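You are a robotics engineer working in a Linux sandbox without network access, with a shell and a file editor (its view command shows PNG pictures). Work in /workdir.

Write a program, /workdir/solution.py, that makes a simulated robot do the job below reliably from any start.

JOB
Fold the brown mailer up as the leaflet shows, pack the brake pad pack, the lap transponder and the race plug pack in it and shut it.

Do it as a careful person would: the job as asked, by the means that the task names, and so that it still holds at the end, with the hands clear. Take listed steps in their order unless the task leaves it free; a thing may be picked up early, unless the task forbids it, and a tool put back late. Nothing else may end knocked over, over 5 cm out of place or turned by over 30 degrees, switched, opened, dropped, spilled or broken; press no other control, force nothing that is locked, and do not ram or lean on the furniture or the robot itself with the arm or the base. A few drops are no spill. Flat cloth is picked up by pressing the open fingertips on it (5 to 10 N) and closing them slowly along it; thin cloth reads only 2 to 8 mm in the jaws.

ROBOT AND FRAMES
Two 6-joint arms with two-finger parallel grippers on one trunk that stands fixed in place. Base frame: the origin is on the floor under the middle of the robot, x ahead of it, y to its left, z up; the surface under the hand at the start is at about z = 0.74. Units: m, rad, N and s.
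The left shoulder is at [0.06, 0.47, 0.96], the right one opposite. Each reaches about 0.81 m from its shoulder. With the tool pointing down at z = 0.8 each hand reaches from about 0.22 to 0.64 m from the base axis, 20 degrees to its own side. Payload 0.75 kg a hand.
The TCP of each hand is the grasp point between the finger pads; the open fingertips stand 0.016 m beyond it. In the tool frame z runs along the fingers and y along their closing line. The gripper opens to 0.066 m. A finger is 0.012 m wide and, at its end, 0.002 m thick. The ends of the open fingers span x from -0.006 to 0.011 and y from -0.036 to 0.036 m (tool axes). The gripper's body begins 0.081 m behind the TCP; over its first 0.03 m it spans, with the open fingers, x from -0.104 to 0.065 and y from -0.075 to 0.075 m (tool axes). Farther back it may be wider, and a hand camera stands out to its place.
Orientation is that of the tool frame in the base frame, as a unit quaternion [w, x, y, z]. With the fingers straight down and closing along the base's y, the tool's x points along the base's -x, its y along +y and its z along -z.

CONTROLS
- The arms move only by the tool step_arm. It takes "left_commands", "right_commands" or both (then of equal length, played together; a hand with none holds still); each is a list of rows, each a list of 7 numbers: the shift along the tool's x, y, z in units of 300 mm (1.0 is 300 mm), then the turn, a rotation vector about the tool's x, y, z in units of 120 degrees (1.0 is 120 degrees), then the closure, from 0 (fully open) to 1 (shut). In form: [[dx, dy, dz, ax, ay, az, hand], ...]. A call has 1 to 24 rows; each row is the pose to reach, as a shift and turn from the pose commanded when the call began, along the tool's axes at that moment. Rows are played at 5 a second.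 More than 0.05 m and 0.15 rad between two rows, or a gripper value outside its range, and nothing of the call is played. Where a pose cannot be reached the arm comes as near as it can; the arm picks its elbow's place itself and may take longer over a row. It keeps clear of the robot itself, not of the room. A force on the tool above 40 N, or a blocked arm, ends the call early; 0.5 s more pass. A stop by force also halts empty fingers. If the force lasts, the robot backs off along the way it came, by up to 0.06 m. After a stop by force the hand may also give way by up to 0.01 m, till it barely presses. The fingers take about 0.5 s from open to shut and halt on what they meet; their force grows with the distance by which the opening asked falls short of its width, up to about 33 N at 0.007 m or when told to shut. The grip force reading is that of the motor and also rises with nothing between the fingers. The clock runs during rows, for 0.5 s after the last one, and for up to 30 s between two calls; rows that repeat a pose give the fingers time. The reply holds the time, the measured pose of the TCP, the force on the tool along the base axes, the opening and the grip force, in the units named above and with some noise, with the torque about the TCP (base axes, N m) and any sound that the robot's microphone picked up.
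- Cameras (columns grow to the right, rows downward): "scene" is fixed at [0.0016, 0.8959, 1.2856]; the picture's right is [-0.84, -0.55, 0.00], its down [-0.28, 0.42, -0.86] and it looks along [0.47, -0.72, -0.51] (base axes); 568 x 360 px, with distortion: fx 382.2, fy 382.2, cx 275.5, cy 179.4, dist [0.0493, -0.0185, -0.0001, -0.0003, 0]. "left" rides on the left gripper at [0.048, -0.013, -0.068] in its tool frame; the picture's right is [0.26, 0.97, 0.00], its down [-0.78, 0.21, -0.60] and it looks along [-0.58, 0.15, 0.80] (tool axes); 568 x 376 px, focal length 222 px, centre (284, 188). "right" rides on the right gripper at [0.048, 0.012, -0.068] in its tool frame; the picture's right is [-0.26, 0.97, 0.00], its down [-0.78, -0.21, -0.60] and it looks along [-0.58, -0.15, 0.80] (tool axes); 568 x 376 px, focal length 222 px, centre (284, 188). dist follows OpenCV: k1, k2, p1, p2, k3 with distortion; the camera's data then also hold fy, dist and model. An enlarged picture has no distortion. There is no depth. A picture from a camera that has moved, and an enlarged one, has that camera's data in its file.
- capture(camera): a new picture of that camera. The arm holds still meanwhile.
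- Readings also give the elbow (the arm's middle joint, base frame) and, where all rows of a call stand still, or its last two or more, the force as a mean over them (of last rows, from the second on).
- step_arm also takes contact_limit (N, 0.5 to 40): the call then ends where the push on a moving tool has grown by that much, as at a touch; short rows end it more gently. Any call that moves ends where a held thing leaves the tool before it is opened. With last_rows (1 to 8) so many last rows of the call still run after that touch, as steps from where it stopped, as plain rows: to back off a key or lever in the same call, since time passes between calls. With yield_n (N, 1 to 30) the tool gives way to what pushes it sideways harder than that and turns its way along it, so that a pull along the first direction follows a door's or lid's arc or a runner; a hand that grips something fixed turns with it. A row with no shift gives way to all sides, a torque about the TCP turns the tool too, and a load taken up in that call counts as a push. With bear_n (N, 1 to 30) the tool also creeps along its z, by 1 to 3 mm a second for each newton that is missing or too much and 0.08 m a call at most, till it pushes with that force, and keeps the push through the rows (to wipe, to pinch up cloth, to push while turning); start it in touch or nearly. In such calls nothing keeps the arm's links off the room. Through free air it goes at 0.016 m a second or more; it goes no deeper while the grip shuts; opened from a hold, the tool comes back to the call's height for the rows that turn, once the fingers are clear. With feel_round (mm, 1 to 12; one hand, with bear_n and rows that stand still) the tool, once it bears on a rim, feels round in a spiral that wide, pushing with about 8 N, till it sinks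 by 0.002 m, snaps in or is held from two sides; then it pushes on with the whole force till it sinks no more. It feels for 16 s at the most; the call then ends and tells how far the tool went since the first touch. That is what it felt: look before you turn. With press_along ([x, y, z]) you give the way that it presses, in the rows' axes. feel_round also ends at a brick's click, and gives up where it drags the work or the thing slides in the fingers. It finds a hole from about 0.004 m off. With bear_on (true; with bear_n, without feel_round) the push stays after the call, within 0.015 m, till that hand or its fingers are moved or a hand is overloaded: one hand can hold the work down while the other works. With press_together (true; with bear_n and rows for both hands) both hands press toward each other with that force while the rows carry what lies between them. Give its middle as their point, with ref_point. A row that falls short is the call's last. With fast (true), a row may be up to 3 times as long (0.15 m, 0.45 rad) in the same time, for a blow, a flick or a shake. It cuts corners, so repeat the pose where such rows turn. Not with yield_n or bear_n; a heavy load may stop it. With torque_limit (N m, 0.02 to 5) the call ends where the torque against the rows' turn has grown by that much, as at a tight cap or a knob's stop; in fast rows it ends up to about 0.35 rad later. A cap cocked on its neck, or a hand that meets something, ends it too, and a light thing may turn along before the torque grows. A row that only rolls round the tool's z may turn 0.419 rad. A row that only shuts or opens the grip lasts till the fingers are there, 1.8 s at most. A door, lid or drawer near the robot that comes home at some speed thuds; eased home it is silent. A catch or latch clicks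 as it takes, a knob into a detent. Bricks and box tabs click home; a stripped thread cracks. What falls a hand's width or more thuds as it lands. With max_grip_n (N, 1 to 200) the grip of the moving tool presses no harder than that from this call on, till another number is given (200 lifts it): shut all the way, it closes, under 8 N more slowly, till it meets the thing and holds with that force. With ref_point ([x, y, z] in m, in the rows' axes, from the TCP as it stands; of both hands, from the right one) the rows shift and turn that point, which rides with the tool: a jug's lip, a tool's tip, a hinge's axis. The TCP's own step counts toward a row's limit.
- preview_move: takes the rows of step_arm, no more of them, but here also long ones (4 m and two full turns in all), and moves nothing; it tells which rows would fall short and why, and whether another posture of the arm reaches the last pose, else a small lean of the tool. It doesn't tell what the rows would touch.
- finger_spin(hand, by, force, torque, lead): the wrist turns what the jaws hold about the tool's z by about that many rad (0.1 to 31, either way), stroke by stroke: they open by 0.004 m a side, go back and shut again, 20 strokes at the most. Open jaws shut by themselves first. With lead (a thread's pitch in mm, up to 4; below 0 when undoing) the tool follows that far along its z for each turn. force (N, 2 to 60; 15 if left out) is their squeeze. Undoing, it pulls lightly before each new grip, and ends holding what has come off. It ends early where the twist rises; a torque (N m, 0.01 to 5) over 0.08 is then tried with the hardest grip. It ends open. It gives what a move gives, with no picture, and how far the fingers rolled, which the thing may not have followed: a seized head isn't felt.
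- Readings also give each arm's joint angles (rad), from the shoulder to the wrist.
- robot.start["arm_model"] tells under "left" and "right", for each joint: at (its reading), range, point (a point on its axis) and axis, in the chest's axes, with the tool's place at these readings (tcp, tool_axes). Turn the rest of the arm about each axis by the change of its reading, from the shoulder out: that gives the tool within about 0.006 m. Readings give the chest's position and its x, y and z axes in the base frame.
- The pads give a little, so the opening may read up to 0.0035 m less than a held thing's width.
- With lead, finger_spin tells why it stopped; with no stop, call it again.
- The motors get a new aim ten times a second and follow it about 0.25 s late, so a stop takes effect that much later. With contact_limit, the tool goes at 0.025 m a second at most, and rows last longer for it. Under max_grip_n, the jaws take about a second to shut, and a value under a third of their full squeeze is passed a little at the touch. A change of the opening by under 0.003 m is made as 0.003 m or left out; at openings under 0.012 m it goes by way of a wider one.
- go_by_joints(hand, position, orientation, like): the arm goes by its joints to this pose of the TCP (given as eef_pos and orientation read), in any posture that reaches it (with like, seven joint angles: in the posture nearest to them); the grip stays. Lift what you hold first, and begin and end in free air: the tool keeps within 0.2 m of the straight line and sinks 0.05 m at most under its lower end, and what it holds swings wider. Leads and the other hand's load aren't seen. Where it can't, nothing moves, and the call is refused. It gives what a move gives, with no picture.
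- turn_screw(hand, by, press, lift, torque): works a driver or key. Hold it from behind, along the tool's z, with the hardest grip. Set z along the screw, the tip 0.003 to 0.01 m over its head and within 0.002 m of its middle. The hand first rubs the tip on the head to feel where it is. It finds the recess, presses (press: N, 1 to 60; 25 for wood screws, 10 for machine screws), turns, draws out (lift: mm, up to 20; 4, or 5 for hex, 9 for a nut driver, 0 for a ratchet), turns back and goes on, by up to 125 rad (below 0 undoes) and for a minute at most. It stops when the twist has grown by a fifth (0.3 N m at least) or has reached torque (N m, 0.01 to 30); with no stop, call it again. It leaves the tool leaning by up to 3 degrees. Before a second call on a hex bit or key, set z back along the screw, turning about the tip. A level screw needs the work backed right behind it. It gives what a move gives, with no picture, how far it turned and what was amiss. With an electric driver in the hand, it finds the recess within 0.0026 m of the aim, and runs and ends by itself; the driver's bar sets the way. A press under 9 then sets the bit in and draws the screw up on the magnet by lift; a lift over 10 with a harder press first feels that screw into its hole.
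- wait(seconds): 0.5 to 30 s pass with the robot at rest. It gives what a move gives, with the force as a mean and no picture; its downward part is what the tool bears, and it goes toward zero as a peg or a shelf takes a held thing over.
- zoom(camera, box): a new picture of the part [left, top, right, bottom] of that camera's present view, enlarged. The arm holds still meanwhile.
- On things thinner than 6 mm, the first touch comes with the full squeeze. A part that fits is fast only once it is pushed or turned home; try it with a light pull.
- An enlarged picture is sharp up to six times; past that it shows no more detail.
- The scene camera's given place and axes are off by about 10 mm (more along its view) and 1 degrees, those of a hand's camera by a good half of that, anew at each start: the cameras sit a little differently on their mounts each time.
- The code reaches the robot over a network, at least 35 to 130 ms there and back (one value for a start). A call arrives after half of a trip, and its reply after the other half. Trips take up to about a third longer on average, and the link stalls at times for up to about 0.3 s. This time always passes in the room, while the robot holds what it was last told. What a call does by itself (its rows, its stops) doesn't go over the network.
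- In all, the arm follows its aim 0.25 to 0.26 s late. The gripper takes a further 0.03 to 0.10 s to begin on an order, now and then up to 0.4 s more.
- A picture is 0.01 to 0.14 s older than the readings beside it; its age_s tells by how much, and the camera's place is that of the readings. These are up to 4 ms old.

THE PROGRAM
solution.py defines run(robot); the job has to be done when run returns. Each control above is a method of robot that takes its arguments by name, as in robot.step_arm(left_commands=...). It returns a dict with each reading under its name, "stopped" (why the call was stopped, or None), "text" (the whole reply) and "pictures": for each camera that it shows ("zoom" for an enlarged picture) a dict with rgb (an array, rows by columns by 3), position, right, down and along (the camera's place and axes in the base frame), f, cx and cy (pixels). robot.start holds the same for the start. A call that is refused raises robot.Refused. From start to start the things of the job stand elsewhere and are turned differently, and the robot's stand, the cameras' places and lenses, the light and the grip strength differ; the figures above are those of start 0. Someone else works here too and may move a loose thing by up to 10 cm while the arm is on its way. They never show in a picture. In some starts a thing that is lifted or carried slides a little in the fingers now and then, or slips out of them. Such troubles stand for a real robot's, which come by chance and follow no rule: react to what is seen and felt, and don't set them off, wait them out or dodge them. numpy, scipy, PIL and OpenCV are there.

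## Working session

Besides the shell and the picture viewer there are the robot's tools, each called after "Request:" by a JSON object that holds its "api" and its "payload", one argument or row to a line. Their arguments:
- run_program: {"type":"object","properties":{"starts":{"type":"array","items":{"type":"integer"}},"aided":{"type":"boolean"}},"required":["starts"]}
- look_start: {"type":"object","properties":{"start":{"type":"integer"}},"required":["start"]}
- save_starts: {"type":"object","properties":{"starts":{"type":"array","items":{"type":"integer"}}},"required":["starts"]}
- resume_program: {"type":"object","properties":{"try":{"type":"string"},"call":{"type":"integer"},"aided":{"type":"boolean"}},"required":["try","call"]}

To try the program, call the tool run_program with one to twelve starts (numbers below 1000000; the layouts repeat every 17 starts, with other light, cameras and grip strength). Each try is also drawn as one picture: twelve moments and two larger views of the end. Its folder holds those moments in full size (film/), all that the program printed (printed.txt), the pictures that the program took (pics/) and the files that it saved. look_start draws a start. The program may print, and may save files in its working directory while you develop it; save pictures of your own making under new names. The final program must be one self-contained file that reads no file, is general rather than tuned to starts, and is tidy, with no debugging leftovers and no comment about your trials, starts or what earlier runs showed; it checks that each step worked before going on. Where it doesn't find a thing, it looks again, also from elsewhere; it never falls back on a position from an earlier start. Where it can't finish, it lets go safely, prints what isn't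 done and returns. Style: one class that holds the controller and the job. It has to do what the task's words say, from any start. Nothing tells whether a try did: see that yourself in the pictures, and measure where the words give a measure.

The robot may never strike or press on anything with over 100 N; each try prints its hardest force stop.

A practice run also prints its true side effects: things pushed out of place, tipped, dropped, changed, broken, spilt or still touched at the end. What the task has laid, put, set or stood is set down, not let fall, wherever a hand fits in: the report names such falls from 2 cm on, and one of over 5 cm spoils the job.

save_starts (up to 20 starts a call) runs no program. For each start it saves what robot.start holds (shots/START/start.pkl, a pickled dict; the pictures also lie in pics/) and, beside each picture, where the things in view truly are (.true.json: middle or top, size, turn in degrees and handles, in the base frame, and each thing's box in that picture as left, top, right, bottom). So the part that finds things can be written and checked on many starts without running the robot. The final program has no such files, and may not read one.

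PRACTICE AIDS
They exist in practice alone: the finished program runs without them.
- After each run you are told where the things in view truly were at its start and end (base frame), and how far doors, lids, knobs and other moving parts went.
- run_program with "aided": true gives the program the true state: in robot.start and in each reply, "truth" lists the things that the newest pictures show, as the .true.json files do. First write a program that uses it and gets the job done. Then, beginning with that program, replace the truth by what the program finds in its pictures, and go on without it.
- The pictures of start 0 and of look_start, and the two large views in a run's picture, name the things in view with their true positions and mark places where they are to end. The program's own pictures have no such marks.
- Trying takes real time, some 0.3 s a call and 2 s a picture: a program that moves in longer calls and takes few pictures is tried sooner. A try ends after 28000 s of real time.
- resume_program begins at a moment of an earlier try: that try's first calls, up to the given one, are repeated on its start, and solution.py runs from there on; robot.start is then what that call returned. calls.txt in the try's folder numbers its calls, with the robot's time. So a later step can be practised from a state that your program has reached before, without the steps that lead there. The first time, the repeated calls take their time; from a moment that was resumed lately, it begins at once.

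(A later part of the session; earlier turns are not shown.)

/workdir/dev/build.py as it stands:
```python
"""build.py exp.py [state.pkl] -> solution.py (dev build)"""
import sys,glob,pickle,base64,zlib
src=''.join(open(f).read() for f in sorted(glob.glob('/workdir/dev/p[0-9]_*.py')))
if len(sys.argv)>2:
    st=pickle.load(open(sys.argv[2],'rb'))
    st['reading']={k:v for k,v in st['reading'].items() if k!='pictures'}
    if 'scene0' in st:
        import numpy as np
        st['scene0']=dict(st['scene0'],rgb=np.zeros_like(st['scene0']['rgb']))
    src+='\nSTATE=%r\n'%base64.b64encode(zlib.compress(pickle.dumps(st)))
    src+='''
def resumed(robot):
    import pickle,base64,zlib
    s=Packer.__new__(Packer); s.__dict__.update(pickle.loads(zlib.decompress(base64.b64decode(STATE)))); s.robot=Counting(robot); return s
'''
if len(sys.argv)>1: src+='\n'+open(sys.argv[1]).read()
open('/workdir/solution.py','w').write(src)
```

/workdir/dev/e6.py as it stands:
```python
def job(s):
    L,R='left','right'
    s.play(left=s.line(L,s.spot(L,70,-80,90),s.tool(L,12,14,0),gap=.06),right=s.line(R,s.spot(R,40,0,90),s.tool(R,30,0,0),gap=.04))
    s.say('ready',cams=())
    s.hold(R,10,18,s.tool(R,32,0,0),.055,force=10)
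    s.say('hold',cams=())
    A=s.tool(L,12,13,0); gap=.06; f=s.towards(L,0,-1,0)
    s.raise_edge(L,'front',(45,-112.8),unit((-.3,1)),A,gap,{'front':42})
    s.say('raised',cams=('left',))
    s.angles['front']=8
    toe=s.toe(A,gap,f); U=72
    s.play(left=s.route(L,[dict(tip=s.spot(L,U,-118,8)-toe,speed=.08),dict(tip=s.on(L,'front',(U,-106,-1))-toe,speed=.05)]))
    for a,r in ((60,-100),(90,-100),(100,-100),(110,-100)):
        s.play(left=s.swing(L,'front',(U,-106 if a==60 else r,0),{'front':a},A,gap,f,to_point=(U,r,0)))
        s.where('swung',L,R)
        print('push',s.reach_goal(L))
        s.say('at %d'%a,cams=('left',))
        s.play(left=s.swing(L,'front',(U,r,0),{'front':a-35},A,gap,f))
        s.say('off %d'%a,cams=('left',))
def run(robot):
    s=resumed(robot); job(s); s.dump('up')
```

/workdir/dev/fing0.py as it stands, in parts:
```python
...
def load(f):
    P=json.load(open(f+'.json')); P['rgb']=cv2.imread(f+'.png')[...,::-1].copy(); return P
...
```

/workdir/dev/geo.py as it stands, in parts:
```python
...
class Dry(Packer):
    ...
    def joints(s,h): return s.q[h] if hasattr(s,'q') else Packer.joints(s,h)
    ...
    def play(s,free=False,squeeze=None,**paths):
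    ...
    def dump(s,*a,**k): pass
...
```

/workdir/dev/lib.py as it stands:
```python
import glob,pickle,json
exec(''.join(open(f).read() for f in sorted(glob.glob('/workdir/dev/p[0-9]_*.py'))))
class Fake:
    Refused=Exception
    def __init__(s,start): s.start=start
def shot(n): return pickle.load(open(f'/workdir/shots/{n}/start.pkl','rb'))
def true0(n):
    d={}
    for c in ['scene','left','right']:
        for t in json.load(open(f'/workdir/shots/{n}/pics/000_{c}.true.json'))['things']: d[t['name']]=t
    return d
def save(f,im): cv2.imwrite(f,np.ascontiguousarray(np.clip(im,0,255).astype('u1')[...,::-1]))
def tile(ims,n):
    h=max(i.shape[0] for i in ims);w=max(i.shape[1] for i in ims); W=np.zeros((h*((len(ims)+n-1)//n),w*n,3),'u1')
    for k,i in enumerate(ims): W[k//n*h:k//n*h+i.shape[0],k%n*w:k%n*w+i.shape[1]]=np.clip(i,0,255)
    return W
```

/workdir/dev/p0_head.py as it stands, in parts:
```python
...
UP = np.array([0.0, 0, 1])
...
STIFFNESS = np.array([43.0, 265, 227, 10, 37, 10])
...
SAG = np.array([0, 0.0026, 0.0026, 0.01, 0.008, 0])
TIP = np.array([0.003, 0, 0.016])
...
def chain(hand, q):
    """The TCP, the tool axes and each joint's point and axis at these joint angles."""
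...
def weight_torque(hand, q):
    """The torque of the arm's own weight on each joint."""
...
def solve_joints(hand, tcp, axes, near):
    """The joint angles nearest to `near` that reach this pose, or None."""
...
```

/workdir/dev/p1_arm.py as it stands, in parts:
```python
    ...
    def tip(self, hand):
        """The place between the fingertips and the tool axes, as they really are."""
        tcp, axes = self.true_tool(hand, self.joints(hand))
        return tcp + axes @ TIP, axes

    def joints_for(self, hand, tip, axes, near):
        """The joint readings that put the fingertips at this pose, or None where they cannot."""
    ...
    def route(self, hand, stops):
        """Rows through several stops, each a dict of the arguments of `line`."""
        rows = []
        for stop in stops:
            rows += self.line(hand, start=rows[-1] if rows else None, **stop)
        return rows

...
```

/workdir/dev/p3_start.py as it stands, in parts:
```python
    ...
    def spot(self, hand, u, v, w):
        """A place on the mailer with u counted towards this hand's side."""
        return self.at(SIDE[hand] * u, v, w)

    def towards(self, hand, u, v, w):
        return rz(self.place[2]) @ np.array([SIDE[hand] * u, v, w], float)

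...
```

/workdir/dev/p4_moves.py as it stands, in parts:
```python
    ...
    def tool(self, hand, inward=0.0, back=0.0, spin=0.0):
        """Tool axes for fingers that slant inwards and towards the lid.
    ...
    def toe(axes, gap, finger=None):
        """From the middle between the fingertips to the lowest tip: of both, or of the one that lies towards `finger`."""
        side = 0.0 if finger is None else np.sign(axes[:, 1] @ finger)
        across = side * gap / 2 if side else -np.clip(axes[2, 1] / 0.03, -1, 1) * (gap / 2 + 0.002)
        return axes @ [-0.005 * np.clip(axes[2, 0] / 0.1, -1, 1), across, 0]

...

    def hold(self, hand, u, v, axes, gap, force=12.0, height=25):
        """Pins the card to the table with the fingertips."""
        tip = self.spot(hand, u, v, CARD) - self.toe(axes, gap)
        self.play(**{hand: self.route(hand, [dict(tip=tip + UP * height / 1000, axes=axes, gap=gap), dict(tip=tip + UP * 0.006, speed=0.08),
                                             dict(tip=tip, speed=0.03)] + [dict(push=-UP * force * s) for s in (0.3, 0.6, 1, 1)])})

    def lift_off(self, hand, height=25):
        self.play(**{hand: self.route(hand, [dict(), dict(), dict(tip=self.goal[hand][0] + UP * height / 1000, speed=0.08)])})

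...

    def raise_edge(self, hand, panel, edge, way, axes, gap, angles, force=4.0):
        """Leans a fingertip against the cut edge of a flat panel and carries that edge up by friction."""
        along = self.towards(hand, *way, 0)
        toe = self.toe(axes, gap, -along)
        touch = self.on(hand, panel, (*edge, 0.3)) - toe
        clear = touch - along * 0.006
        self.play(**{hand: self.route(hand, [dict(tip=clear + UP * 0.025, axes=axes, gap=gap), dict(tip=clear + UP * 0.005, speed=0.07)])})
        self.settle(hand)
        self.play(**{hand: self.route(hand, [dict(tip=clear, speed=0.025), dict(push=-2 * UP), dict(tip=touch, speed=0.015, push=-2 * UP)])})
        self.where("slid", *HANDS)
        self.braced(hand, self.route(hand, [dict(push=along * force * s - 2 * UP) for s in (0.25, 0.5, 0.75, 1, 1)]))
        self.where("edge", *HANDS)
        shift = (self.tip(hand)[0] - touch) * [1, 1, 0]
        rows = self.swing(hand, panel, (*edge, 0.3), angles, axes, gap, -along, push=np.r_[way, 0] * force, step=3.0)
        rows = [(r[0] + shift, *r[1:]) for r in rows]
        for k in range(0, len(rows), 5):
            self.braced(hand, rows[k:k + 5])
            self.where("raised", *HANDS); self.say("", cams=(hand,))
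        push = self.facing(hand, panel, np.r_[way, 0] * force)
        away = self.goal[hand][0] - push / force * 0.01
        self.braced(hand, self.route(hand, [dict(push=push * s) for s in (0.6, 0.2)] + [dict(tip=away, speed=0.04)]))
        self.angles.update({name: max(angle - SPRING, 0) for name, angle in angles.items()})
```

Request:
{"api": "resume_program", "payload": {
  "try": "015_start5",
  "call": 30,
  "aided": true
}}

```text
start 5: the program ran to its end; ended at 76 s after 35 calls; force stops 0; side effects: post box is still touched; picture: runs/016_start5/film.png
truly, at the start (base frame, m): brown mailer middle [0.361, 0.004, 0.741], turned -90.0 degrees; brake pad pack middle [0.498, 0.306, 0.748], turned 74.0 degrees; brown mailer inside top [0.365, 0.004, 0.743], turned -90.0 degrees; lap transponder middle [0.56, -0.348, 0.749], turned 84.0 degrees; race plug pack middle [0.412, -0.36, 0.751], turned 53.0 degrees; brown mailer left outer wall middle [0.362, 0.122, 0.741], turned to -0.0 degrees (shut 90.0, open 0.0); brown mailer left front ear middle [0.28, 0.113, 0.741], turned to -0.0 degrees (shut 90.0, open 0.0); brown mailer front wall middle [0.278, 0.005, 0.741], turned to 0.0 degrees (shut 90.0, open 0.0); brown mailer left wall top middle [0.363, 0.155, 0.741], turned to 0.0 degrees (shut 90.0, open 0.0); brown mailer left back ear middle [0.444, 0.112, 0.741], turned to 0.0 degrees (shut 90.0, open 0.0); brown mailer back wall middle [0.445, 0.003, 0.741], turned to -0.0 degrees (shut 90.0, open 0.0); brown mailer left inner wall middle [0.363, 0.187, 0.741], turned to 0.0 degrees (shut 90.0, open 0.0); brown mailer right outer wall middle [0.361, -0.114, 0.741], turned to -0.0 degrees (shut 90.0, open 0.0); brown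 mailer right front ear middle [0.279, -0.104, 0.741], turned to -0.0 degrees (shut 90.0, open 0.0); brown mailer left lid wing middle [0.528, 0.101, 0.741], turned to 0.0 degrees (shut 90.0, open 0.0); brown mailer lid middle [0.527, 0.003, 0.741], turned to -0.0 degrees (shut 90.0, open 0.0)
truly, at the end (base frame, m): brown mailer middle [0.391, 0.002, 0.741], turned -91.0 degrees; brake pad pack middle [0.498, 0.306, 0.748], turned 74.0 degrees; brown mailer inside top [0.395, 0.002, 0.743], turned -91.0 degrees; lap transponder middle [0.56, -0.348, 0.749], turned 84.0 degrees; race plug pack middle [0.412, -0.36, 0.751], turned 53.0 degrees; brown mailer back wall middle [0.475, 0.001, 0.741], turned to -0.0 degrees (shut 90.0, open 0.0); brown mailer left front ear middle [0.31, 0.112, 0.742], turned to 0.0 degrees (shut 90.0, open 0.0); brown mailer left outer wall middle [0.392, 0.12, 0.741], turned to 0.0 degrees (shut 90.0, open 0.0); brown mailer front wall middle [0.308, 0.003, 0.742], turned to 0.0 degrees (shut 90.0, open 0.0); brown mailer right outer wall middle [0.39, -0.116, 0.742], turned to 0.1 degrees (shut 90.0, open 0.0); brown mailer left wall top middle [0.393, 0.153, 0.741], turned to 0.0 degrees (shut 90.0, open 0.0); brown mailer right back ear middle [0.472, -0.107, 0.742], turned to 0.0 degrees (shut 90.0, open 0.0); brown mailer right front ear middle [0.308, -0.106, 0.742], turned to 0.0 degrees (shut 90.0, open 0.0); brown mailer left back ear middle [0.474, 0.11, 0.742], turned to 0.0 degrees (shut 90.0, open 0.0); brown mailer right wall top middle [0.39, -0.149, 0.742], turned to -0.0 degrees (shut 90.0, open 0.0); brown mailer left inner wall middle [0.393, 0.185, 0.742], turned to -0.0 degrees (shut 90.0, open 0.0)
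truly, parts that move: brown mailer left outer wall turns from 90 (shut) to 0 (open) degrees: -0 at the start, -0 to -0 on the way, 0 at the end; brown mailer left front ear turns from 90 (shut) to 0 (open) degrees: -0 at the start, -0 to -0 on the way, 0 at the end; brown mailer front wall turns from 90 (shut) to 0 (open) degrees: 0 at the start, 0 to 0.2 on the way, 0 at the end; brown mailer left wall top turns from 90 (shut) to 0 (open) degrees: 0 at the start, 0 to 0 on the way, 0 at the end; brown mailer left back ear turns from 90 (shut) to 0 (open) degrees: 0 at the start, 0 to 0 on the way, 0 at the end; brown mailer back wall turns from 90 (shut) to 0 (open) degrees: -0 at the start, -0 to -0 on the way, -0 at the end; brown mailer left inner wall turns from 90 (shut) to 0 (open) degrees: 0 at the start, 0 to 0 on the way, -0 at the end; brown mailer right outer wall turns from 90 (shut) to 0 (open) degrees: -0 at the start, -0 to 0.1 on the way, 0.1 at the end
-37.1 -81.   10.1]/[3.1 2.8 2.1] g60.9 F[-7. -8.  3.] r [ 6.9 14.4  5.3]/[ 1.1 -3.6 -0.1] g54.4 F[-4. 10.  8.]
   raised l [-41.7 -60.9  24.8]/[-4.7 18.4  1.5] g59.8 F[ 0.  1. -7.] r [ 6.6 13.3  5.3]/[ 0.9 -4.7 -0.2] g54.7 F[ 3.  4. 17.]
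[ t=50]  | M [ 3. -2.  1.] -1.7 t0 | l [-41.7 -60.9  24.8]/[-4.7 18.4  1.5] r [ 6.6 13.3  5.3]/[ 0.9 -4.7 -0.2]
   raised l [-41.3 -58.2  38.6]/[-4.2 15.5  1. ] g59.8 F[ 2.  1. -7.] r [ 6.6 13.3  5.3]/[ 0.9 -4.7 -0.2] g54.7 F[-2.  9. 17.]
[ t=51]  | M [ 3. -2.  1.] -1.7 t0 | l [-41.3 -58.2  38.6]/[-4.2 15.5  1. ] r [ 6.6 13.3  5.3]/[ 0.9 -4.7 -0.2]
   raised l [-42.  -53.6  46.9]/[-4.9 13.1 -0.7] g59.8 F[ 1.  1. -6.] r [ 6.5 13.3  5.2]/[ 0.7 -4.7 -0.2] g54.7 F[ 2.  3. 19.]
[ t=53]  | M [ 3. -2.  1.] -1.7 t0 | l [-42.  -53.6  46.9]/[-4.9 13.1 -0.7] r [ 6.5 13.3  5.2]/[ 0.7 -4.7 -0.2]
[raised t=54]  | M [ 3. -2.  1.] -1.7 t0 | l [-40.2 -72.8  53.6]/[-0.2  1.  -0.5] r [ 6.2 13.7  5.3]/[ 0.5 -4.3 -0.1]
   swung l [-65.9 -47.2  50.2]/[1.3 2.  2. ] g59.8 F[ 0. -0. -5.] r [ 6.3 13.7  5.3]/[ 0.6 -4.3 -0.2] g55.4 F[-0. -1. 19.]
push [-0.3291  0.2845 -0.7684]
[at 60 t=60]  | M [ 3. -2.  1.] -1.7 t0 | l [-67.6 -49.3  47.5]/[-0.5 -0.1 -0.7] r [ 6.3 13.7  5.3]/[ 0.6 -4.3 -0.2]
[off 60 t=61]  | M [ 3. -2.  1.] -1.7 t0 | l [-67.2 -67.1  26.8]/[-0.1  0.2 -0.5] r [ 6.3 13.7  5.3]/[ 0.6 -4.3 -0.2]
   swung l [-65.9 -26.2  54.6]/[ 1.2  0.3 -0.4] g59.8 F[-8. -6.  2.] r [ 6.3 13.8  5.3]/[ 0.6 -4.2 -0.1] g55.4 F[-0. -1. 19.]
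push [-0.7128  1.0166  1.2349]
[at 90 t=65]  | M [ 3. -2.  1.] -1.7 t0 | l [-67.3 -27.   54.7]/[-0.2 -0.5 -0.4] r [ 6.3 13.8  5.3]/[ 0.6 -4.2 -0.1]
[off 90 t=67]  | M [ 3. -2.  1.] -1.7 t0 | l [-66.9 -51.5  46.5]/[0.2 1.1 0.6] r [ 6.3 13.8  5.3]/[ 0.6 -4.2 -0.1]
   swung l [-66.5 -18.7  54.2]/[ 0.6 -0.2 -0.4] g59.8 F[-8. -7.  3.] r [ 6.3 13.8  5.3]/[ 0.6 -4.2 -0.1] g55.4 F[-0. -2. 19.]
push [0. 0. 0.]
[at 100 t=69]  | M [ 3. -2.  1.] -1.7 t0 | l [-66.5 -18.7  54.2]/[ 0.6 -0.2 -0.4] r [ 6.3 13.8  5.3]/[ 0.6 -4.2 -0.1]
[off 100 t=71]  | M [ 3. -2.  1.] -1.7 t0 | l [-65.7 -45.8  50.4]/[1.4 0.  0.2] r [ 6.3 13.8  5.3]/[ 0.6 -4.2 -0.1]
   swung l [-66.7 -10.3  52.4]/[ 0.4  0.4 -0.4] g59.8 F[-8. -6.  2.] r [ 6.3 13.8  5.3]/[ 0.6 -4.2 -0.1] g55.4 F[-0. -2. 19.]
push [0. 0. 0.]
[at 110 t=74]  | M [ 3. -2.  1.] -1.7 t0 | l [-66.7 -10.3  52.4]/[ 0.4  0.4 -0.4] r [ 6.3 13.8  5.3]/[ 0.6 -4.2 -0.1]
[off 110 t=76]  | M [ 3. -2.  1.] -1.7 t0 | l [-65.9 -38.2  53.4]/[1.2 0.1 0.3] r [ 6.3 13.8  5.3]/[ 0.6 -4.2 -0.1]
DUMP up t 75.5 calls 35
```

```bash
cd /workdir && head -5 runs/016_start5/printed.txt | cut -c1-200; cat runs/009_start5/printed.txt | head -0; grep -n "" runs/008_start5/printed.txt | cut -c1-170 | head -24
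```

```text
[ready t=38]  | l [-68.7 -80.7  90.1]/[ 1.3 -0.7  0.1] r [42.4  1.3 91.1]/[2.4 1.3 1.1]
[hold t=40]  | l [-68.8 -80.2  89.8]/[ 1.2 -0.2 -0.2] r [ 5.5 18.8  5.5]/[-0.2  0.8  0. ]
   slid l [-40.2 -88.3   7.4]/[-0.1 -4.5 -0.7] g60.2 F[-11.  -7.   8.] r [ 5.6 18.8  5.5]/[-0.2  0.8  0. ] g54.7 F[ 2. -2. 16.]
   edge l [-37.1 -81.   10.1]/[3.1 2.8 2.1] g60.9 F[-7. -8.  3.] r [ 6.9 14.4  5.3]/[ 1.1 -3.6 -0.1] g54.4 F[-4. 10.  8.]
   raised l [-41.7 -60.9  24.8]/[-4.7 18.4  1.5] g59.8 F[ 0.  1. -7.] r [ 6.6 13.3  5.3]/[ 0.9 -4.7 -0.2] g54.7 F[ 3.  4. 17.]
1:   press r [40.7  1.2  2.8]/[ 0.7  1.2 -0.2] g0.0
2:   press r [41.2  0.8  2.9]/[ 1.2  0.8 -0.1] g0.0
3:   press r [41.9  0.3  2.7]/[ 1.9  0.3 -0.3] g0.0
4:   press r [42.   0.3  2.6]/[ 2.   0.3 -0.4] g0.0
5:   in [-216.1    1.4   -0.6] l [-200.6    1.4   21.5]/[-5.1  1.4 -0.6] g49.0
6:   in [-210.1   -0.     0.1] l [-194.6   -0.    22.2]/[ 0.9 -0.   0.1] g50.0
7:   in [-209.4    0.7    0.6] l [-193.9    0.7   22.7]/[1.6 0.7 0.6] g50.7
8:   in [-209.3   -1.     0.3] l [-193.8   -1.    22.4]/[ 1.7 -1.   0.3] g51.0
9:[pushed 55 9 t=34]  | M [ 3. -3.  1.] 0.1 t0 | l [-193.8   -1.    22.4]/[ 1.7 -1.   0.3] r [42.1  0.5  2.5]/[ 2.1  0.5 -0.5]
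10:[lift [-208.5    3.2    5.6] t=35] LIW=2 LWT=2 | M [ 4. -3.  1.] 0.1 t0 | l [-193.     3.2   27.7]/[2.5 3.2 4.6] r [42.9  0.8  2.8]/[ 2.9  0.8 -0.2]
11:[lift [-207.8    4.2    9.5] t=36] LIW=4 LWT=3 | M [ 5. -3.  1.] -0.9 t0 | l [-192.3    4.2   31.6]/[3.2 4.2 7. ] r [43.5  1.   2.6]/[ 3.5  1.  -0.4]
12:[lift [-206.8    5.4   10.9] t=37] LIW=5 LWT=4 | M [ 5. -2.  1.] -0.9 t0 | l [-191.3    5.4   33.1]/[4.2 5.4 6.9] r [44.   1.3  2.8]/[ 4.   1.3 -0.2]
13:   in [-215.     2.5   -0.1] l [-199.5    2.5   22. ]/[-4.   2.5 -0.1] g49.6
14:   in [-206.8   -0.2    1.1] l [-191.3   -0.2   23.2]/[ 4.2 -0.2  1.1] g50.7
15:   in [-206.4   -0.3    2.3] l [-190.9   -0.3   24.4]/[ 4.6 -0.3  2.3] g51.7
16:TROUBLE time: 43.9 | stops so far: 1, the hardest at 40 N | stopped in row 1 (right hand): the force on the tool passed its limit at 40 N (the readings are from after 
17:   in [-204.7    0.7    3.4] l [-189.2    0.7   25.5]/[6.3 0.7 3.4] g50.0 stops so far
18:[pushed 55 14 t=44]  | M [10. -3.  1.] 0.1 t0 | l [-189.2    0.7   25.5]/[6.3 0.7 3.4] r [42.3  2.2  5.5]/[2.3 2.2 2.5]
19:[lift [-205.3   -2.4    5.4] t=45]  | M [10. -3.  2.] 0.1 t0 | l [-189.8   -2.4   27.5]/[ 5.7 -2.4  4.4] r [42.3  2.   5.4]/[2.3 2.  2.4]
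20:[lift [-203.9    0.6    7.5] t=46]  | M [10. -3.  2.] 0.1 t0 | l [-188.4    0.6   29.6]/[7.1 0.6 5. ] r [42.3  2.   5.4]/[2.3 2.  2.4]
21:[lift [-202.1    4.    12.5] t=47]  | M [10. -3.  2.] 0.1 t0 | l [-186.6    4.    34.6]/[8.9 4.  8.5] r [42.3  2.   5.4]/[2.3 2.  2.4]
22:TROUBLE time: 52.2 | stops so far: 2, the hardest at 42 N | stopped in row 1 (left hand): the force on the tool passed its limit at 42 N (the readings are from after t
23:   in [-249.6   16.4   -1.1] l [-226.2   16.4   12.4]/[-38.6  16.4  -1.1] g49.3 stops so far
24:   in [-238.2   11.7    0.7] l [-214.8   11.7   14.2]/[-27.2  11.7   0.7] g50.0 stops so far
```

```bash
cd /workdir && cat > dev/e8.py <<'E'
def run(robot):
    import pickle
    s=resumed(robot); L,R='left','right'; log=[]
    for h,A,uv in ((L,(12,13,0),(170,-110)),(L,(40,-10,0),(170,90)),(R,(5,0,60),(170,-110))):
        A=s.tool(h,*A); tip=s.spot(h,*uv,0)-s.toe(A,0)
        s.play(**{h:s.route(h,[dict(tip=tip+UP*.03,axes=A,gap=0),dict(tip=tip,speed=.04),dict(push=-5*UP),dict(push=-10*UP)])})
        for F in ((0,0),(0,2),(0,4),(0,2),(0,0),(0,-4),(0,0),(4,0),(0,0),(-4,0),(0,0)):
            f=s.towards(h,*F,-10)
            s.play(**{h:[(tip,A,1.,f)]*2}); q=s.joints(h); aim=solve_joints(h,*s.aim[h],q)
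            log.append((h,f,q,aim,s.joints_for(h,tip,A,q),np.r_[s.reading[h+'_force'],s.reading[h+'_ft_torque']],s.tip(h)[0]-tip))
        s.lift_off(h,60)
    pickle.dump(log,open('h.pkl','wb'))
E
python3 dev/build.py dev/e8.py runs/015_start5/moved.pkl
```

```text
(no output)
```

Request:
{"api": "resume_program", "payload": {
  "try": "015_start5",
  "call": 30
}}

```text
start 5: the program ran to its end; ended at 82 s after 39 calls; force stops 0; side effects: none; picture: runs/017_start5/film.png
truly, at the start (base frame, m): brown mailer middle [0.361, 0.004, 0.741], turned -90.0 degrees; brake pad pack middle [0.498, 0.306, 0.748], turned 74.0 degrees; brown mailer inside top [0.365, 0.004, 0.743], turned -90.0 degrees; lap transponder middle [0.56, -0.348, 0.749], turned 84.0 degrees; race plug pack middle [0.412, -0.36, 0.751], turned 53.0 degrees; brown mailer left outer wall middle [0.362, 0.122, 0.741], turned to -0.0 degrees (shut 90.0, open 0.0); brown mailer left front ear middle [0.28, 0.113, 0.741], turned to -0.0 degrees (shut 90.0, open 0.0); brown mailer front wall middle [0.278, 0.005, 0.741], turned to 0.0 degrees (shut 90.0, open 0.0); brown mailer left wall top middle [0.363, 0.155, 0.741], turned to 0.0 degrees (shut 90.0, open 0.0); brown mailer left back ear middle [0.444, 0.112, 0.741], turned to 0.0 degrees (shut 90.0, open 0.0); brown mailer back wall middle [0.445, 0.003, 0.741], turned to -0.0 degrees (shut 90.0, open 0.0); brown mailer left inner wall middle [0.363, 0.187, 0.741], turned to 0.0 degrees (shut 90.0, open 0.0); brown mailer right outer wall middle [0.361, -0.114, 0.741], turned to -0.0 degrees (shut 90.0, open 0.0); brown mailer right front ear middle [0.279, -0.104, 0.741], turned to -0.0 degrees (shut 90.0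, open 0.0); brown mailer left lid wing middle [0.528, 0.101, 0.741], turned to 0.0 degrees (shut 90.0, open 0.0); brown mailer lid middle [0.527, 0.003, 0.741], turned to -0.0 degrees (shut 90.0, open 0.0)
truly, at the end (base frame, m): brown mailer middle [0.39, 0.003, 0.742], turned -90.0 degrees; brake pad pack middle [0.498, 0.306, 0.748], turned 74.0 degrees; brown mailer inside top [0.394, 0.003, 0.743], turned -90.0 degrees; lap transponder middle [0.56, -0.348, 0.749], turned 84.0 degrees; race plug pack middle [0.412, -0.36, 0.751], turned 53.0 degrees; brown mailer right front ear middle [0.308, -0.106, 0.742], turned to 0.0 degrees (shut 90.0, open 0.0); brown mailer left back ear middle [0.471, 0.112, 0.742], turned to 0.0 degrees (shut 90.0, open 0.0); brown mailer left inner wall middle [0.389, 0.186, 0.742], turned to -0.0 degrees (shut 90.0, open 0.0); brown mailer left wall top middle [0.389, 0.154, 0.742], turned to -0.0 degrees (shut 90.0, open 0.0); brown mailer right wall top middle [0.391, -0.148, 0.742], turned to 0.0 degrees (shut 90.0, open 0.0); brown mailer right inner wall middle [0.391, -0.18, 0.742], turned to 0.0 degrees (shut 90.0, open 0.0); brown mailer left outer wall middle [0.389, 0.121, 0.742], turned to 0.0 degrees (shut 90.0, open 0.0); brown mailer left lid wing middle [0.555, 0.102, 0.742], turned to 0.0 degrees (shut 90.0, open 0.0); brown mailer right outer wall middle [0.391, -0.115, 0.742], turned to 0.0 degrees (shut 90.0, open 0.0); brown mailer front wall middle [0.307, 0.002, 0.742], turned to 0.0 degrees (shut 90.0, open 0.0); brown mailer back wall middle [0.473, 0.003, 0.742], turned to -0.0 degrees (shut 90.0, open 0.0)
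truly, parts that move: brown mailer left outer wall turns from 90 (shut) to 0 (open) degrees: -0 at the start, -0 to -0 on the way, 0 at the end; brown mailer left front ear turns from 90 (shut) to 0 (open) degrees: -0 at the start, -0 to -0 on the way, 0 at the end; brown mailer front wall turns from 90 (shut) to 0 (open) degrees: 0 at the start, 0 to 0 on the way, 0 at the end; brown mailer left wall top turns from 90 (shut) to 0 (open) degrees: 0 at the start, 0 to 0 on the way, -0 at the end; brown mailer left back ear turns from 90 (shut) to 0 (open) degrees: 0 at the start, 0 to 0 on the way, 0 at the end; brown mailer back wall turns from 90 (shut) to 0 (open) degrees: -0 at the start, -0 to -0 on the way, -0 at the end; brown mailer left inner wall turns from 90 (shut) to 0 (open) degrees: 0 at the start, 0 to 0 on the way, -0 at the end; brown mailer right outer wall turns from 90 (shut) to 0 (open) degrees: -0 at the start, -0 to -0 on the way, 0 at the end
TROUBLE time: 38.8 | left hand out of reach, approached as far as the arm can: row 10 (row 10: the arm would meet the robot's body; short by 0.008 m and 0.017 rad)
TROUBLE time: 44.5 | left hand out of reach, approached as far as the arm can: row 1 (row 1: the arm would meet the robot's body; short by 0.01 m and 0.017 rad)
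TROUBLE time: 45.2 | left hand out of reach, approached as far as the arm can: row 1 (row 1: the arm would meet the robot's body; short by 0.004 m and 0.017 rad)
TROUBLE time: 47.0 | left hand out of reach, approached as far as the arm can: row 1 (row 1: the arm would meet the robot's body; short by 0.01 m and 0.035 rad)
TROUBLE time: 47.8 | left hand out of reach, approached as far as the arm can: row 1 (row 1: the arm would meet the robot's body; short by 0.014 m and 0.035 rad)
TROUBLE time: 48.5 | left hand out of reach, approached as far as the arm can: row 1 (row 1: the arm would meet the robot's body; short by 0.01 m and 0.017 rad)
TROUBLE time: 49.3 | left hand out of reach, approached as far as the arm can: row 1 (row 1: the arm would meet the robot's body; short by 0.006 m and 0.035 rad)
```

```bash
cd /workdir && cat > /tmp/t.py <<'E'
exec(open('/workdir/dev/lib.py').read())
log=pickle.load(open(sorted(glob.glob('/workdir/runs/*/h.pkl'))[-1],'rb'))
T=[];D=[]
for h,f,q,aim,qg,W,e in log:
    tcp,A,pts,hg=chain(h,q); tau=np.cross(hg,tcp-pts)@W[:3]+hg@W[3:]
    T.append(tau);D.append(aim-q)
    print(f.round(0),'q-goal',((q-qg)*1000).round(0),'aim-q',((aim-q)*1000).round(0),'tau',tau.round(1),'e',(e*1000).round(1))
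T=np.array(T);D=np.array(D)
for k in range(3):
    t,d=T[k*11:k*11+11],D[k*11:k*11+11]; print([round(np.polyfit(d[:,j],-t[:,j],1)[0],1) for j in range(6)])
E
python3 /tmp/t.py | sed 's/  */ /g'
```

```text
[ 0. 0. -10.] q-goal [ -5. 1. 0. 9. 8. -18.] aim-q [ 7. 1. 2. -14. 1. 16.] tau [-0.5 -2.3 -1.6 -0.1 -0.4 -0.1] e [-1.6 1. -0.7]
[ 2. 0. -10.] q-goal [-2. -0. 3. -3. 1. 1.] aim-q [ 18. -14. -3. 3. 7. 0.] tau [-1.5 -0.5 -1.3 -0.1 -0.6 0. ] e [-1.5 1.1 -0.6]
[ 4. 0. -10.] q-goal [ 24. 1. 0. 17. 1. -13.] aim-q [ 6. -1. -10. -6. 4. 12.] tau [ 0.6 -0.4 1.6 -0.1 0.8 -0.1] e [ 7.7 6.1 -0.3]
[ 2. 0. -10.] q-goal [ 11. 0. -0. 12. 3. -15.] aim-q [ 1. -15. 0. -12. 4. 16.] tau [ 0.5 0.3 -1.6 0. -0.7 -0. ] e [ 3.7 3.3 -0.2]
[ 0. 0. -10.] q-goal [ 13. -0. 2. -24. -1. 33.] aim-q [-15. 1. 0. 16. 10. -32.] tau [ 0.7 -1.3 -0.9 0.3 -0.3 0.1] e [ 2.3 3.3 -0.6]
[ -4. -0. -10.] q-goal [ 14. -0. 2. -31. -1. 34.] aim-q [ 0. 0. 0. 0. 0. -0.] tau [ 0.7 -1.4 -1.3 0.2 -0.4 0.1] e [ 2.3 3.4 -0.6]
[ 0. 0. -10.] q-goal [ 14. -0. 2. -32. -1. 34.] aim-q [ 0. -0. 0. 0. 0. 0.] tau [ 0.7 -1.1 -0.8 0.2 -0.3 0.1] e [ 2.3 3.4 -0.6]
[ -0. 4. -10.] q-goal [ 2. -1. -3. 7. 30. -18.] aim-q [16. 5. 4. -9. 9. 16.] tau [ 0. -2.1 -2.6 0. -1.1 -0. ] e [ 0.4 5.7 -0.6]
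[ 0. 0. -10.] q-goal [ 2. -1. -3. 6. 32. -18.] aim-q [ 0. -0. 0. 0. 0. 0.] tau [ 0.2 -2.6 -3.1 0.1 -1.2 -0. ] e [ 0.3 5.8 -0.6]
[ 0. -4. -10.] q-goal [ 2. -1. -3. 6. 32. -18.] aim-q [ 0. -0. 0. 0. 0. 0.] tau [-0.1 -2.5 -3.2 0.1 -1.3 -0. ] e [ 0.3 5.8 -0.6]
[ 0. 0. -10.] q-goal [ 2. -1. -3. 6. 32. -18.] aim-q [ 0. -0. 0. 0. 0. 0.] tau [ 0.2 -2.6 -3.3 0.1 -1.3 -0. ] e [ 0.3 5.8 -0.6]
[ 0. 0. -10.] q-goal [ -6. -15. -0. 75. -11. -13.] aim-q [ 8. 29. -6. 16. -1. 15.] tau [ -0.6 -10. -5.4 -2.4 1.1 -0.2] e [-0.5 6.6 -0.5]
[ 2. 0. -10.] q-goal [ -6. -17. 5. 70. -17. -4.] aim-q [22. 29. -6. 10. -6. 7.] tau [ -1. -11.2 -6.1 -2.3 1.2 -0. ] e [-0.4 6.6 -0.5]
[ 4. 0. -10.] q-goal [ -6. -17. 5. 68. -17. -9.] aim-q [ 36. 28. -18. 2. -17. 12.] tau [-2.8 -8.7 -1.7 -1.5 3.1 -0.1] e [-0.3 6.6 -0.5]
[ 2. 0. -10.] q-goal [ -6. -17. 5. 68. -17. -14.] aim-q [ 22. 29. -15. 12. -6. 17.] tau [-2.3 -8.7 -1.6 -1.5 3. -0.1] e [-0.3 6.6 -0.5]
[ 0. 0. -10.] q-goal [ -7. -17. 3. 75. -17. -16.] aim-q [ 9. 31. -10. 16. 5. 18.] tau [-1.3 -9.6 -3.1 -1.8 2. -0.2] e [-0.4 6.6 -0.6]
[ -4. -0. -10.] q-goal [-10. -17. -4. 93. -9. -6.] aim-q [-16. 34. 3. 20. 19. 7.] tau [-0. -9.4 -5.4 -2.1 0.2 -0. ] e [-1. 6.8 -0.2]
[ 0. 0. -10.] q-goal [ -8. -20. 7. 77. -19. -2.] aim-q [10. 34. 2. 14. 7. 4.] tau [ -0.4 -12.3 -9. -2.9 -0.4 0.1] e [-0.9 7. -0.3]
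[ -0. 4. -10.] q-goal [-12. -20. -0. 101. -17. -2.] aim-q [53. 36. -4. 41. 0. 4.] tau [ -4.8 -10.4 -6.1 -3.6 1.5 -0.2] e [-1.1 7.3 -0.5]
[ 0. 0. -10.] q-goal [ -9. -19. 2. 85. -15. -0.] aim-q [11. 33. -1. 5. 3. 2.] tau [ -1.1 -10. -5.6 -2. 0.6 0.1] e [-1. 7.1 -0.4]
[ 0. -4. -10.] q-goal [ -1. -14. 5. 56. -8. -11.] aim-q [-36. 27. -13. -16. -0. 12.] tau [ 3. -8.4 -3.1 -0.5 0.7 0. ] e [-0.7 6.7 -0.2]
[ 0. 0. -10.] q-goal [ -3. -15. 5. 65. -10. -2.] aim-q [ 5. 29. -11. 26. -2. 4.] tau [-1. -9.6 -5.1 -2.4 1.2 -0.1] e [-1.1 7.1 -0.6]
[ 0. 0. -10.] q-goal [ 3. 1. 2. -2. 2. 1.] aim-q [ -5. -15. -8. -4. -6. -3.] tau [ 0.5 -0.3 0.5 0.3 0.3 0.1] e [-1.6 -0.7 -0.8]
[ 2. 0. -10.] q-goal [ 8. 1. 1. -20. 2. 10.] aim-q [-24. -16. -10. -4. -14. -12.] tau [ 1.4 -0.3 1.5 0.6 1.3 0.1] e [-1.5 -0.6 -0.8]
[ 4. 0. -10.] q-goal [-31. 1. 0. -35. -14. -4.] aim-q [ 1. -16. -12. -7. -6. 2.] tau [-0.2 1.7 2.4 0.1 1.1 0.1] e [14.2 -8.2 -0.4]
[ 2. 0. -10.] q-goal [-15. 0. 2. -27. -4. -2.] aim-q [ 3. -15. -3. 3. 1. 3.] tau [-0.2 0.2 -0.2 -0.1 -0.4 -0. ] e [ 6.9 -5.5 -0.4]
[ 0. 0. -10.] q-goal [ -7. 0. 1. -18. -1. -1.] aim-q [10. -1. -8. 12. 6. 2.] tau [-0.4 -0.8 1.3 -0.4 0.7 -0.2] e [ 3.4 -3.6 -0.5]
[ -4. -0. -10.] q-goal [-5. 2. -1. 19. 16. -6.] aim-q [35. -1. -1. 11. 5. 7.] tau [-2. -2.4 0.3 -0.8 0.5 -0.1] e [-2.5 -2. -0.6]
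[ 0. 0. -10.] q-goal [ 4. -1. 6. -2. 2. -1.] aim-q [ -2. -12. 4. -7. -6. 2.] tau [ 0.6 -2.6 -3.2 0.2 -0.9 -0. ] e [-3. -1.4 -0.7]
[ 0. -4. -10.] q-goal [ 9. -0. 3. -19. 6. 8.] aim-q [-32. 15. -3. -21. 7. -8.] tau [ 2.9 -4.5 -0.6 1.2 0.8 0.2] e [-2.8 -1.5 -0.7]
[ 0. 0. -10.] q-goal [ -0. 1. 1. -3. 6. -11.] aim-q [ -2. -1. -7. -2. -10. 9.] tau [ 0.4 -0.9 1. 0. 1.1 -0.1] e [-0.7 -1.6 -0.5]
[ -0. 4. -10.] q-goal [ 18. 1. 1. 24. -14. -2.] aim-q [ 3. -17. -6. 5. -7. 4.] tau [ 0.1 0.8 1.1 -0.1 0.6 -0. ] e [-5.9 7.6 -0.1]
[ 0. 0. -10.] q-goal [ -1. 2. -0. -11. 8. 6.] aim-q [ -2. -15. -6. 2. -3. -5.] tau [0.4 1.2 2.5 0.2 0.9 0.1] e [-0.2 -2.3 -0.7]
[np.float64(53.0), np.float64(118.5), np.float64(290.9), np.float64(-9.5), np.float64(-34.5), np.float64(4.6)]
[np.float64(77.3), np.float64(219.4), np.float64(262.2), np.float64(48.7), np.float64(86.9), np.float64(9.5)]
[np.float64(67.0), np.float64(146.3), np.float64(293.8), np.float64(51.3), np.float64(18.0), np.float64(11.3)]
```

```bash
cd /workdir && sed -i 's/^STIFFNESS = .*/STIFFNESS = np.array([75.0, 385, 385, 40, 90, 15])/' dev/p0_head.py && cat > dev/e8.py <<'E'
def run(robot):
    import pickle
    s=resumed(robot); L,R='left','right'; log=[]
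    for h,A,uv in ((L,(0,0,0),(190,100)),(L,(25,-25,0),(190,100)),(R,(-10,0,60),(190,100)),(R,(40,-15,0),(190,100))):
        A=s.tool(h,*A); tip=s.spot(h,*uv,0)-s.toe(A,0)
        s.play(**{h:s.route(h,[dict(tip=tip+UP*.03,axes=A,gap=0),dict(tip=tip,speed=.04),dict(push=-5*UP),dict(push=-10*UP)])})
        for k in range(16):
            a=k*np.pi*5/8; m=(7 if k%2 else 9)
            f=s.towards(h,m*np.cos(a),m*np.sin(a),-14 if k%2 else -19)
            q0=s.joints(h)
            s.play(**{h:[(tip,A,1.,f*[0,0,1]),(tip,A,1.,f),(tip,A,1.,f),(tip,A,1.,f)]}); q=s.joints(h); aim=solve_joints(h,*s.aim[h],q)
            log.append((h,f,q,aim,s.joints_for(h,tip,A,q),np.r_[s.reading[h+'_force'],s.reading[h+'_ft_torque']],s.tip(h)[0]-tip,q0,TIP+A.T@s.toe(A,0)))
        s.lift_off(h,60)
    pickle.dump(log,open('h.pkl','wb'))
E
python3 dev/build.py dev/e8.py runs/015_start5/moved.pkl
```

```text
(no output)
```

Request:
{"api": "resume_program", "payload": {
  "try": "015_start5",
  "call": 30
}}

```text
start 5: the program ran to its end; ended at 146 s after 72 calls; force stops 0; side effects: none; picture: runs/018_start5/film.png
truly, at the start (base frame, m): brown mailer middle [0.361, 0.004, 0.741], turned -90.0 degrees; brake pad pack middle [0.498, 0.306, 0.748], turned 74.0 degrees; brown mailer inside top [0.365, 0.004, 0.743], turned -90.0 degrees; lap transponder middle [0.56, -0.348, 0.749], turned 84.0 degrees; race plug pack middle [0.412, -0.36, 0.751], turned 53.0 degrees; brown mailer left outer wall middle [0.362, 0.122, 0.741], turned to -0.0 degrees (shut 90.0, open 0.0); brown mailer left front ear middle [0.28, 0.113, 0.741], turned to -0.0 degrees (shut 90.0, open 0.0); brown mailer front wall middle [0.278, 0.005, 0.741], turned to 0.0 degrees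 (shut 90.0, open 0.0); brown mailer left wall top middle [0.363, 0.155, 0.741], turned to 0.0 degrees (shut 90.0, open 0.0); brown mailer left back ear middle [0.444, 0.112, 0.741], turned to 0.0 degrees (shut 90.0, open 0.0); brown mailer back wall middle [0.445, 0.003, 0.741], turned to -0.0 degrees (shut 90.0, open 0.0); brown mailer left inner wall middle [0.363, 0.187, 0.741], turned to 0.0 degrees (shut 90.0, open 0.0); brown mailer right outer wall middle [0.361, -0.114, 0.741], turned to -0.0 degrees (shut 90.0, open 0.0); brown mailer right front ear middle [0.279, -0.104, 0.741], turned to -0.0 degrees (shut 90.0, open 0.0); brown mailer left lid wing middle [0.528, 0.101, 0.741], turned to 0.0 degrees (shut 90.0, open 0.0); brown mailer lid middle [0.527, 0.003, 0.741], turned to -0.0 degrees (shut 90.0, open 0.0)
truly, at the end (base frame, m): brown mailer middle [0.39, 0.003, 0.742], turned -90.0 degrees; brake pad pack middle [0.498, 0.306, 0.748], turned 74.0 degrees; brown mailer inside top [0.394, 0.003, 0.743], turned -90.0 degrees; lap transponder middle [0.56, -0.348, 0.749], turned 84.0 degrees; race plug pack middle [0.412, -0.36, 0.751], turned 53.0 degrees; brown mailer right back ear middle [0.473, -0.105, 0.742], turned to 0.0 degrees (shut 90.0, open 0.0); brown mailer left back ear middle [0.471, 0.112, 0.742], turned to 0.0 degrees (shut 90.0, open 0.0); brown mailer right inner wall middle [0.391, -0.18, 0.742], turned to 0.0 degrees (shut 90.0, open 0.0); brown mailer left inner wall middle [0.389, 0.186, 0.742], turned to -0.0 degrees (shut 90.0, open 0.0); brown mailer left lid wing middle [0.555, 0.102, 0.742], turned to 0.0 degrees (shut 90.0, open 0.0); brown mailer right wall top middle [0.391, -0.148, 0.742], turned to 0.0 degrees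 (shut 90.0, open 0.0); brown mailer right lid wing middle [0.556, -0.095, 0.742], turned to 0.0 degrees (shut 90.0, open 0.0); brown mailer left wall top middle [0.389, 0.154, 0.742], turned to -0.0 degrees (shut 90.0, open 0.0); brown mailer right outer wall middle [0.391, -0.115, 0.742], turned to 0.0 degrees (shut 90.0, open 0.0); brown mailer left outer wall middle [0.389, 0.121, 0.742], turned to 0.0 degrees (shut 90.0, open 0.0); brown mailer back wall middle [0.473, 0.003, 0.742], turned to -0.0 degrees (shut 90.0, open 0.0)
truly, parts that move: brown mailer left outer wall turns from 90 (shut) to 0 (open) degrees: -0 at the start, -0 to -0 on the way, 0 at the end; brown mailer left front ear turns from 90 (shut) to 0 (open) degrees: -0 at the start, -0 to -0 on the way, 0 at the end; brown mailer front wall turns from 90 (shut) to 0 (open) degrees: 0 at the start, 0 to 0 on the way, 0 at the end; brown mailer left wall top turns from 90 (shut) to 0 (open) degrees: 0 at the start, 0 to 0 on the way, -0 at the end; brown mailer left back ear turns from 90 (shut) to 0 (open) degrees: 0 at the start, 0 to 0 on the way, 0 at the end; brown mailer back wall turns from 90 (shut) to 0 (open) degrees: -0 at the start, -0 to -0 on the way, -0 at the end; brown mailer left inner wall turns from 90 (shut) to 0 (open) degrees: 0 at the start, 0 to 0 on the way, -0 at the end; brown mailer right outer wall turns from 90 (shut) to 0 (open) degrees: -0 at the start, -0 to -0 on the way, 0 at the end
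```

```bash
cd /workdir && cat > /tmp/t.py <<'E'
exec(open('/workdir/dev/lib.py').read())
log=pickle.load(open(sorted(glob.glob('/workdir/runs/*/h.pkl'))[-1],'rb'))
rows=[]
for h,f,q,aim,qg,W,e,q0,toe in log:
    tcp,A,pts,hg=chain(h,q); J=np.cross(hg,tcp+A@toe-pts)
    rows.append((J,aim-q+SAG*weight_torque(h,q),W[:3],f,e,np.sign(q-q0)*(abs(q-q0)>.0015)))
for r in rows[::5]: print(r[3].round(0),'read',r[2].round(0),'e',(r[4]*1000).round(1),'d',(r[1]*1000).round(0))
def res(x,show=False):
    kp=np.exp(x[:5]); out=[];Fs=[]
    for J,d,W,f,e,sg in rows:
        sig=np.array([.003,.009,.006,.003,.004]); M=np.vstack([J[:5]/kp[:,None]/sig[:,None],np.eye(3)/6]); b=np.r_[d[:5]/sig,-W/6]
        F=np.linalg.lstsq(M,b,rcond=None)[0]; out+=list(M@F-b); Fs.append(F)
    return np.array(Fs) if show else np.array(out)
r=least_squares(res,np.log(STIFFNESS[:5]),loss='soft_l1'); print(np.exp(r.x),np.sqrt(np.diag(np.linalg.inv(r.jac.T@r.jac))),res(r.x).reshape(-1,8).std(0))
F=res(r.x,True); f=np.array([r[3] for r in rows]); W=-np.array([r[2] for r in rows])
print('fit/ff',[(np.polyfit(f[:,k],F[:,k],1)).round(2) for k in range(3)],F[:,2].mean(),f[:,2].mean(),W[:,2].mean())
E
python3 /tmp/t.py | sed 's/  */ /g'
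```

```text
[ -0. 9. -19.] read [-9. -2. 11.] e [-1.4 2.8 -1. ] d [49. 26. 3. 25. 2. -4.]
[ -3. -6. -14.] read [-1. 4. 4.] e [-10.7 -16.8 -0.7] d [-17. 16. -6. -9. 7. -7.]
[ 6. 6. -19.] read [-10. 6. 3.] e [20.5 32.9 0.5] d [-0. 8. 3. -1. -8. 1.]
[ -6. -3. -14.] read [13. -5. 2.] e [-6.7 -4.9 -0.8] d [-26. 4. 17. -16. 3. 1.]
[ 9. 0. -19.] read [-22. 8. 25.] e [ 2.6 6.8 -1.2] d [ 27. 32. 7. 22. -43. 17.]
[ -6. 3. -14.] read [-1. -6. 14.] e [ -9.6 -12.2 -0.8] d [24. 34. 4. 37. 6. 3.]
[ 6. -6. -19.] read [-21. 14. 22.] e [-1.1 0.7 -1.1] d [ -6. 28. 4. 1. -39. 18.]
[ -3. -6. -14.] read [14. 14. 2.] e [-1.8 -1.5 -0.4] d [-26. 8. 17. -5. 3. -3.]
[ -0. 9. -19.] read [ -8. -16. 13.] e [ 1.4 2.1 -0.8] d [ 64. 18. 3. 20. -10. -4.]
[ 3. -6. -14.] read [ 2. 10. 5.] e [ 1.2 -1. -0.5] d [-44. 8. 9. -19. 5. 1.]
[ -6. 6. -19.] read [ 2. -8. 21.] e [ 0.4 -1.7 0.5] d [ 59. 43. 12. -24. 5. -2.]
[ 6. -3. -14.] read [-1. 4. 15.] e [ 0.5 -0.8 0.3] d [-46. 30. 16. -16. -21. -11.]
[ -9. -0. -19.] read [19. 4. 8.] e [-0.7 -1.5 0.3] d [ 29. 24. 24. -30. 6. 9.]
[ 76.7486 241.2212 330.4205 63.4967 164.1089] [0.0809 0.0793 0.1234 0.0753 0.0774] [0.345 0.7779 1.1414 0.7968 0.8169 0.838 0.4889 0.4041]
fit/ff [array([1.23, 1.8 ]), array([0.96, 0.31]), array([1.18, 8.16])] -11.276694065764008 -16.5 -11.440625
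```

```bash
cd /workdir && sed -i 's/^STIFFNESS = .*/STIFFNESS = np.array([77.0, 300, 340, 65, 150, 20])/' dev/p0_head.py && sed -i 's/^HOLD = .*/HOLD = 13.0/' dev/p0_head.py && sed -i 's/angles, force=4.0)/angles, force=6.0)/' dev/p4_moves.py && sed -i 's/,force=10)/)/' dev/e6.py && sed -i 's/def hold(self, hand, u, v, axes, gap, force=12.0/def hold(self, hand, u, v, axes, gap, force=HOLD/' dev/p4_moves.py && python3 dev/build.py dev/e6.py runs/015_start5/moved.pkl
```

```text
(no output)
```

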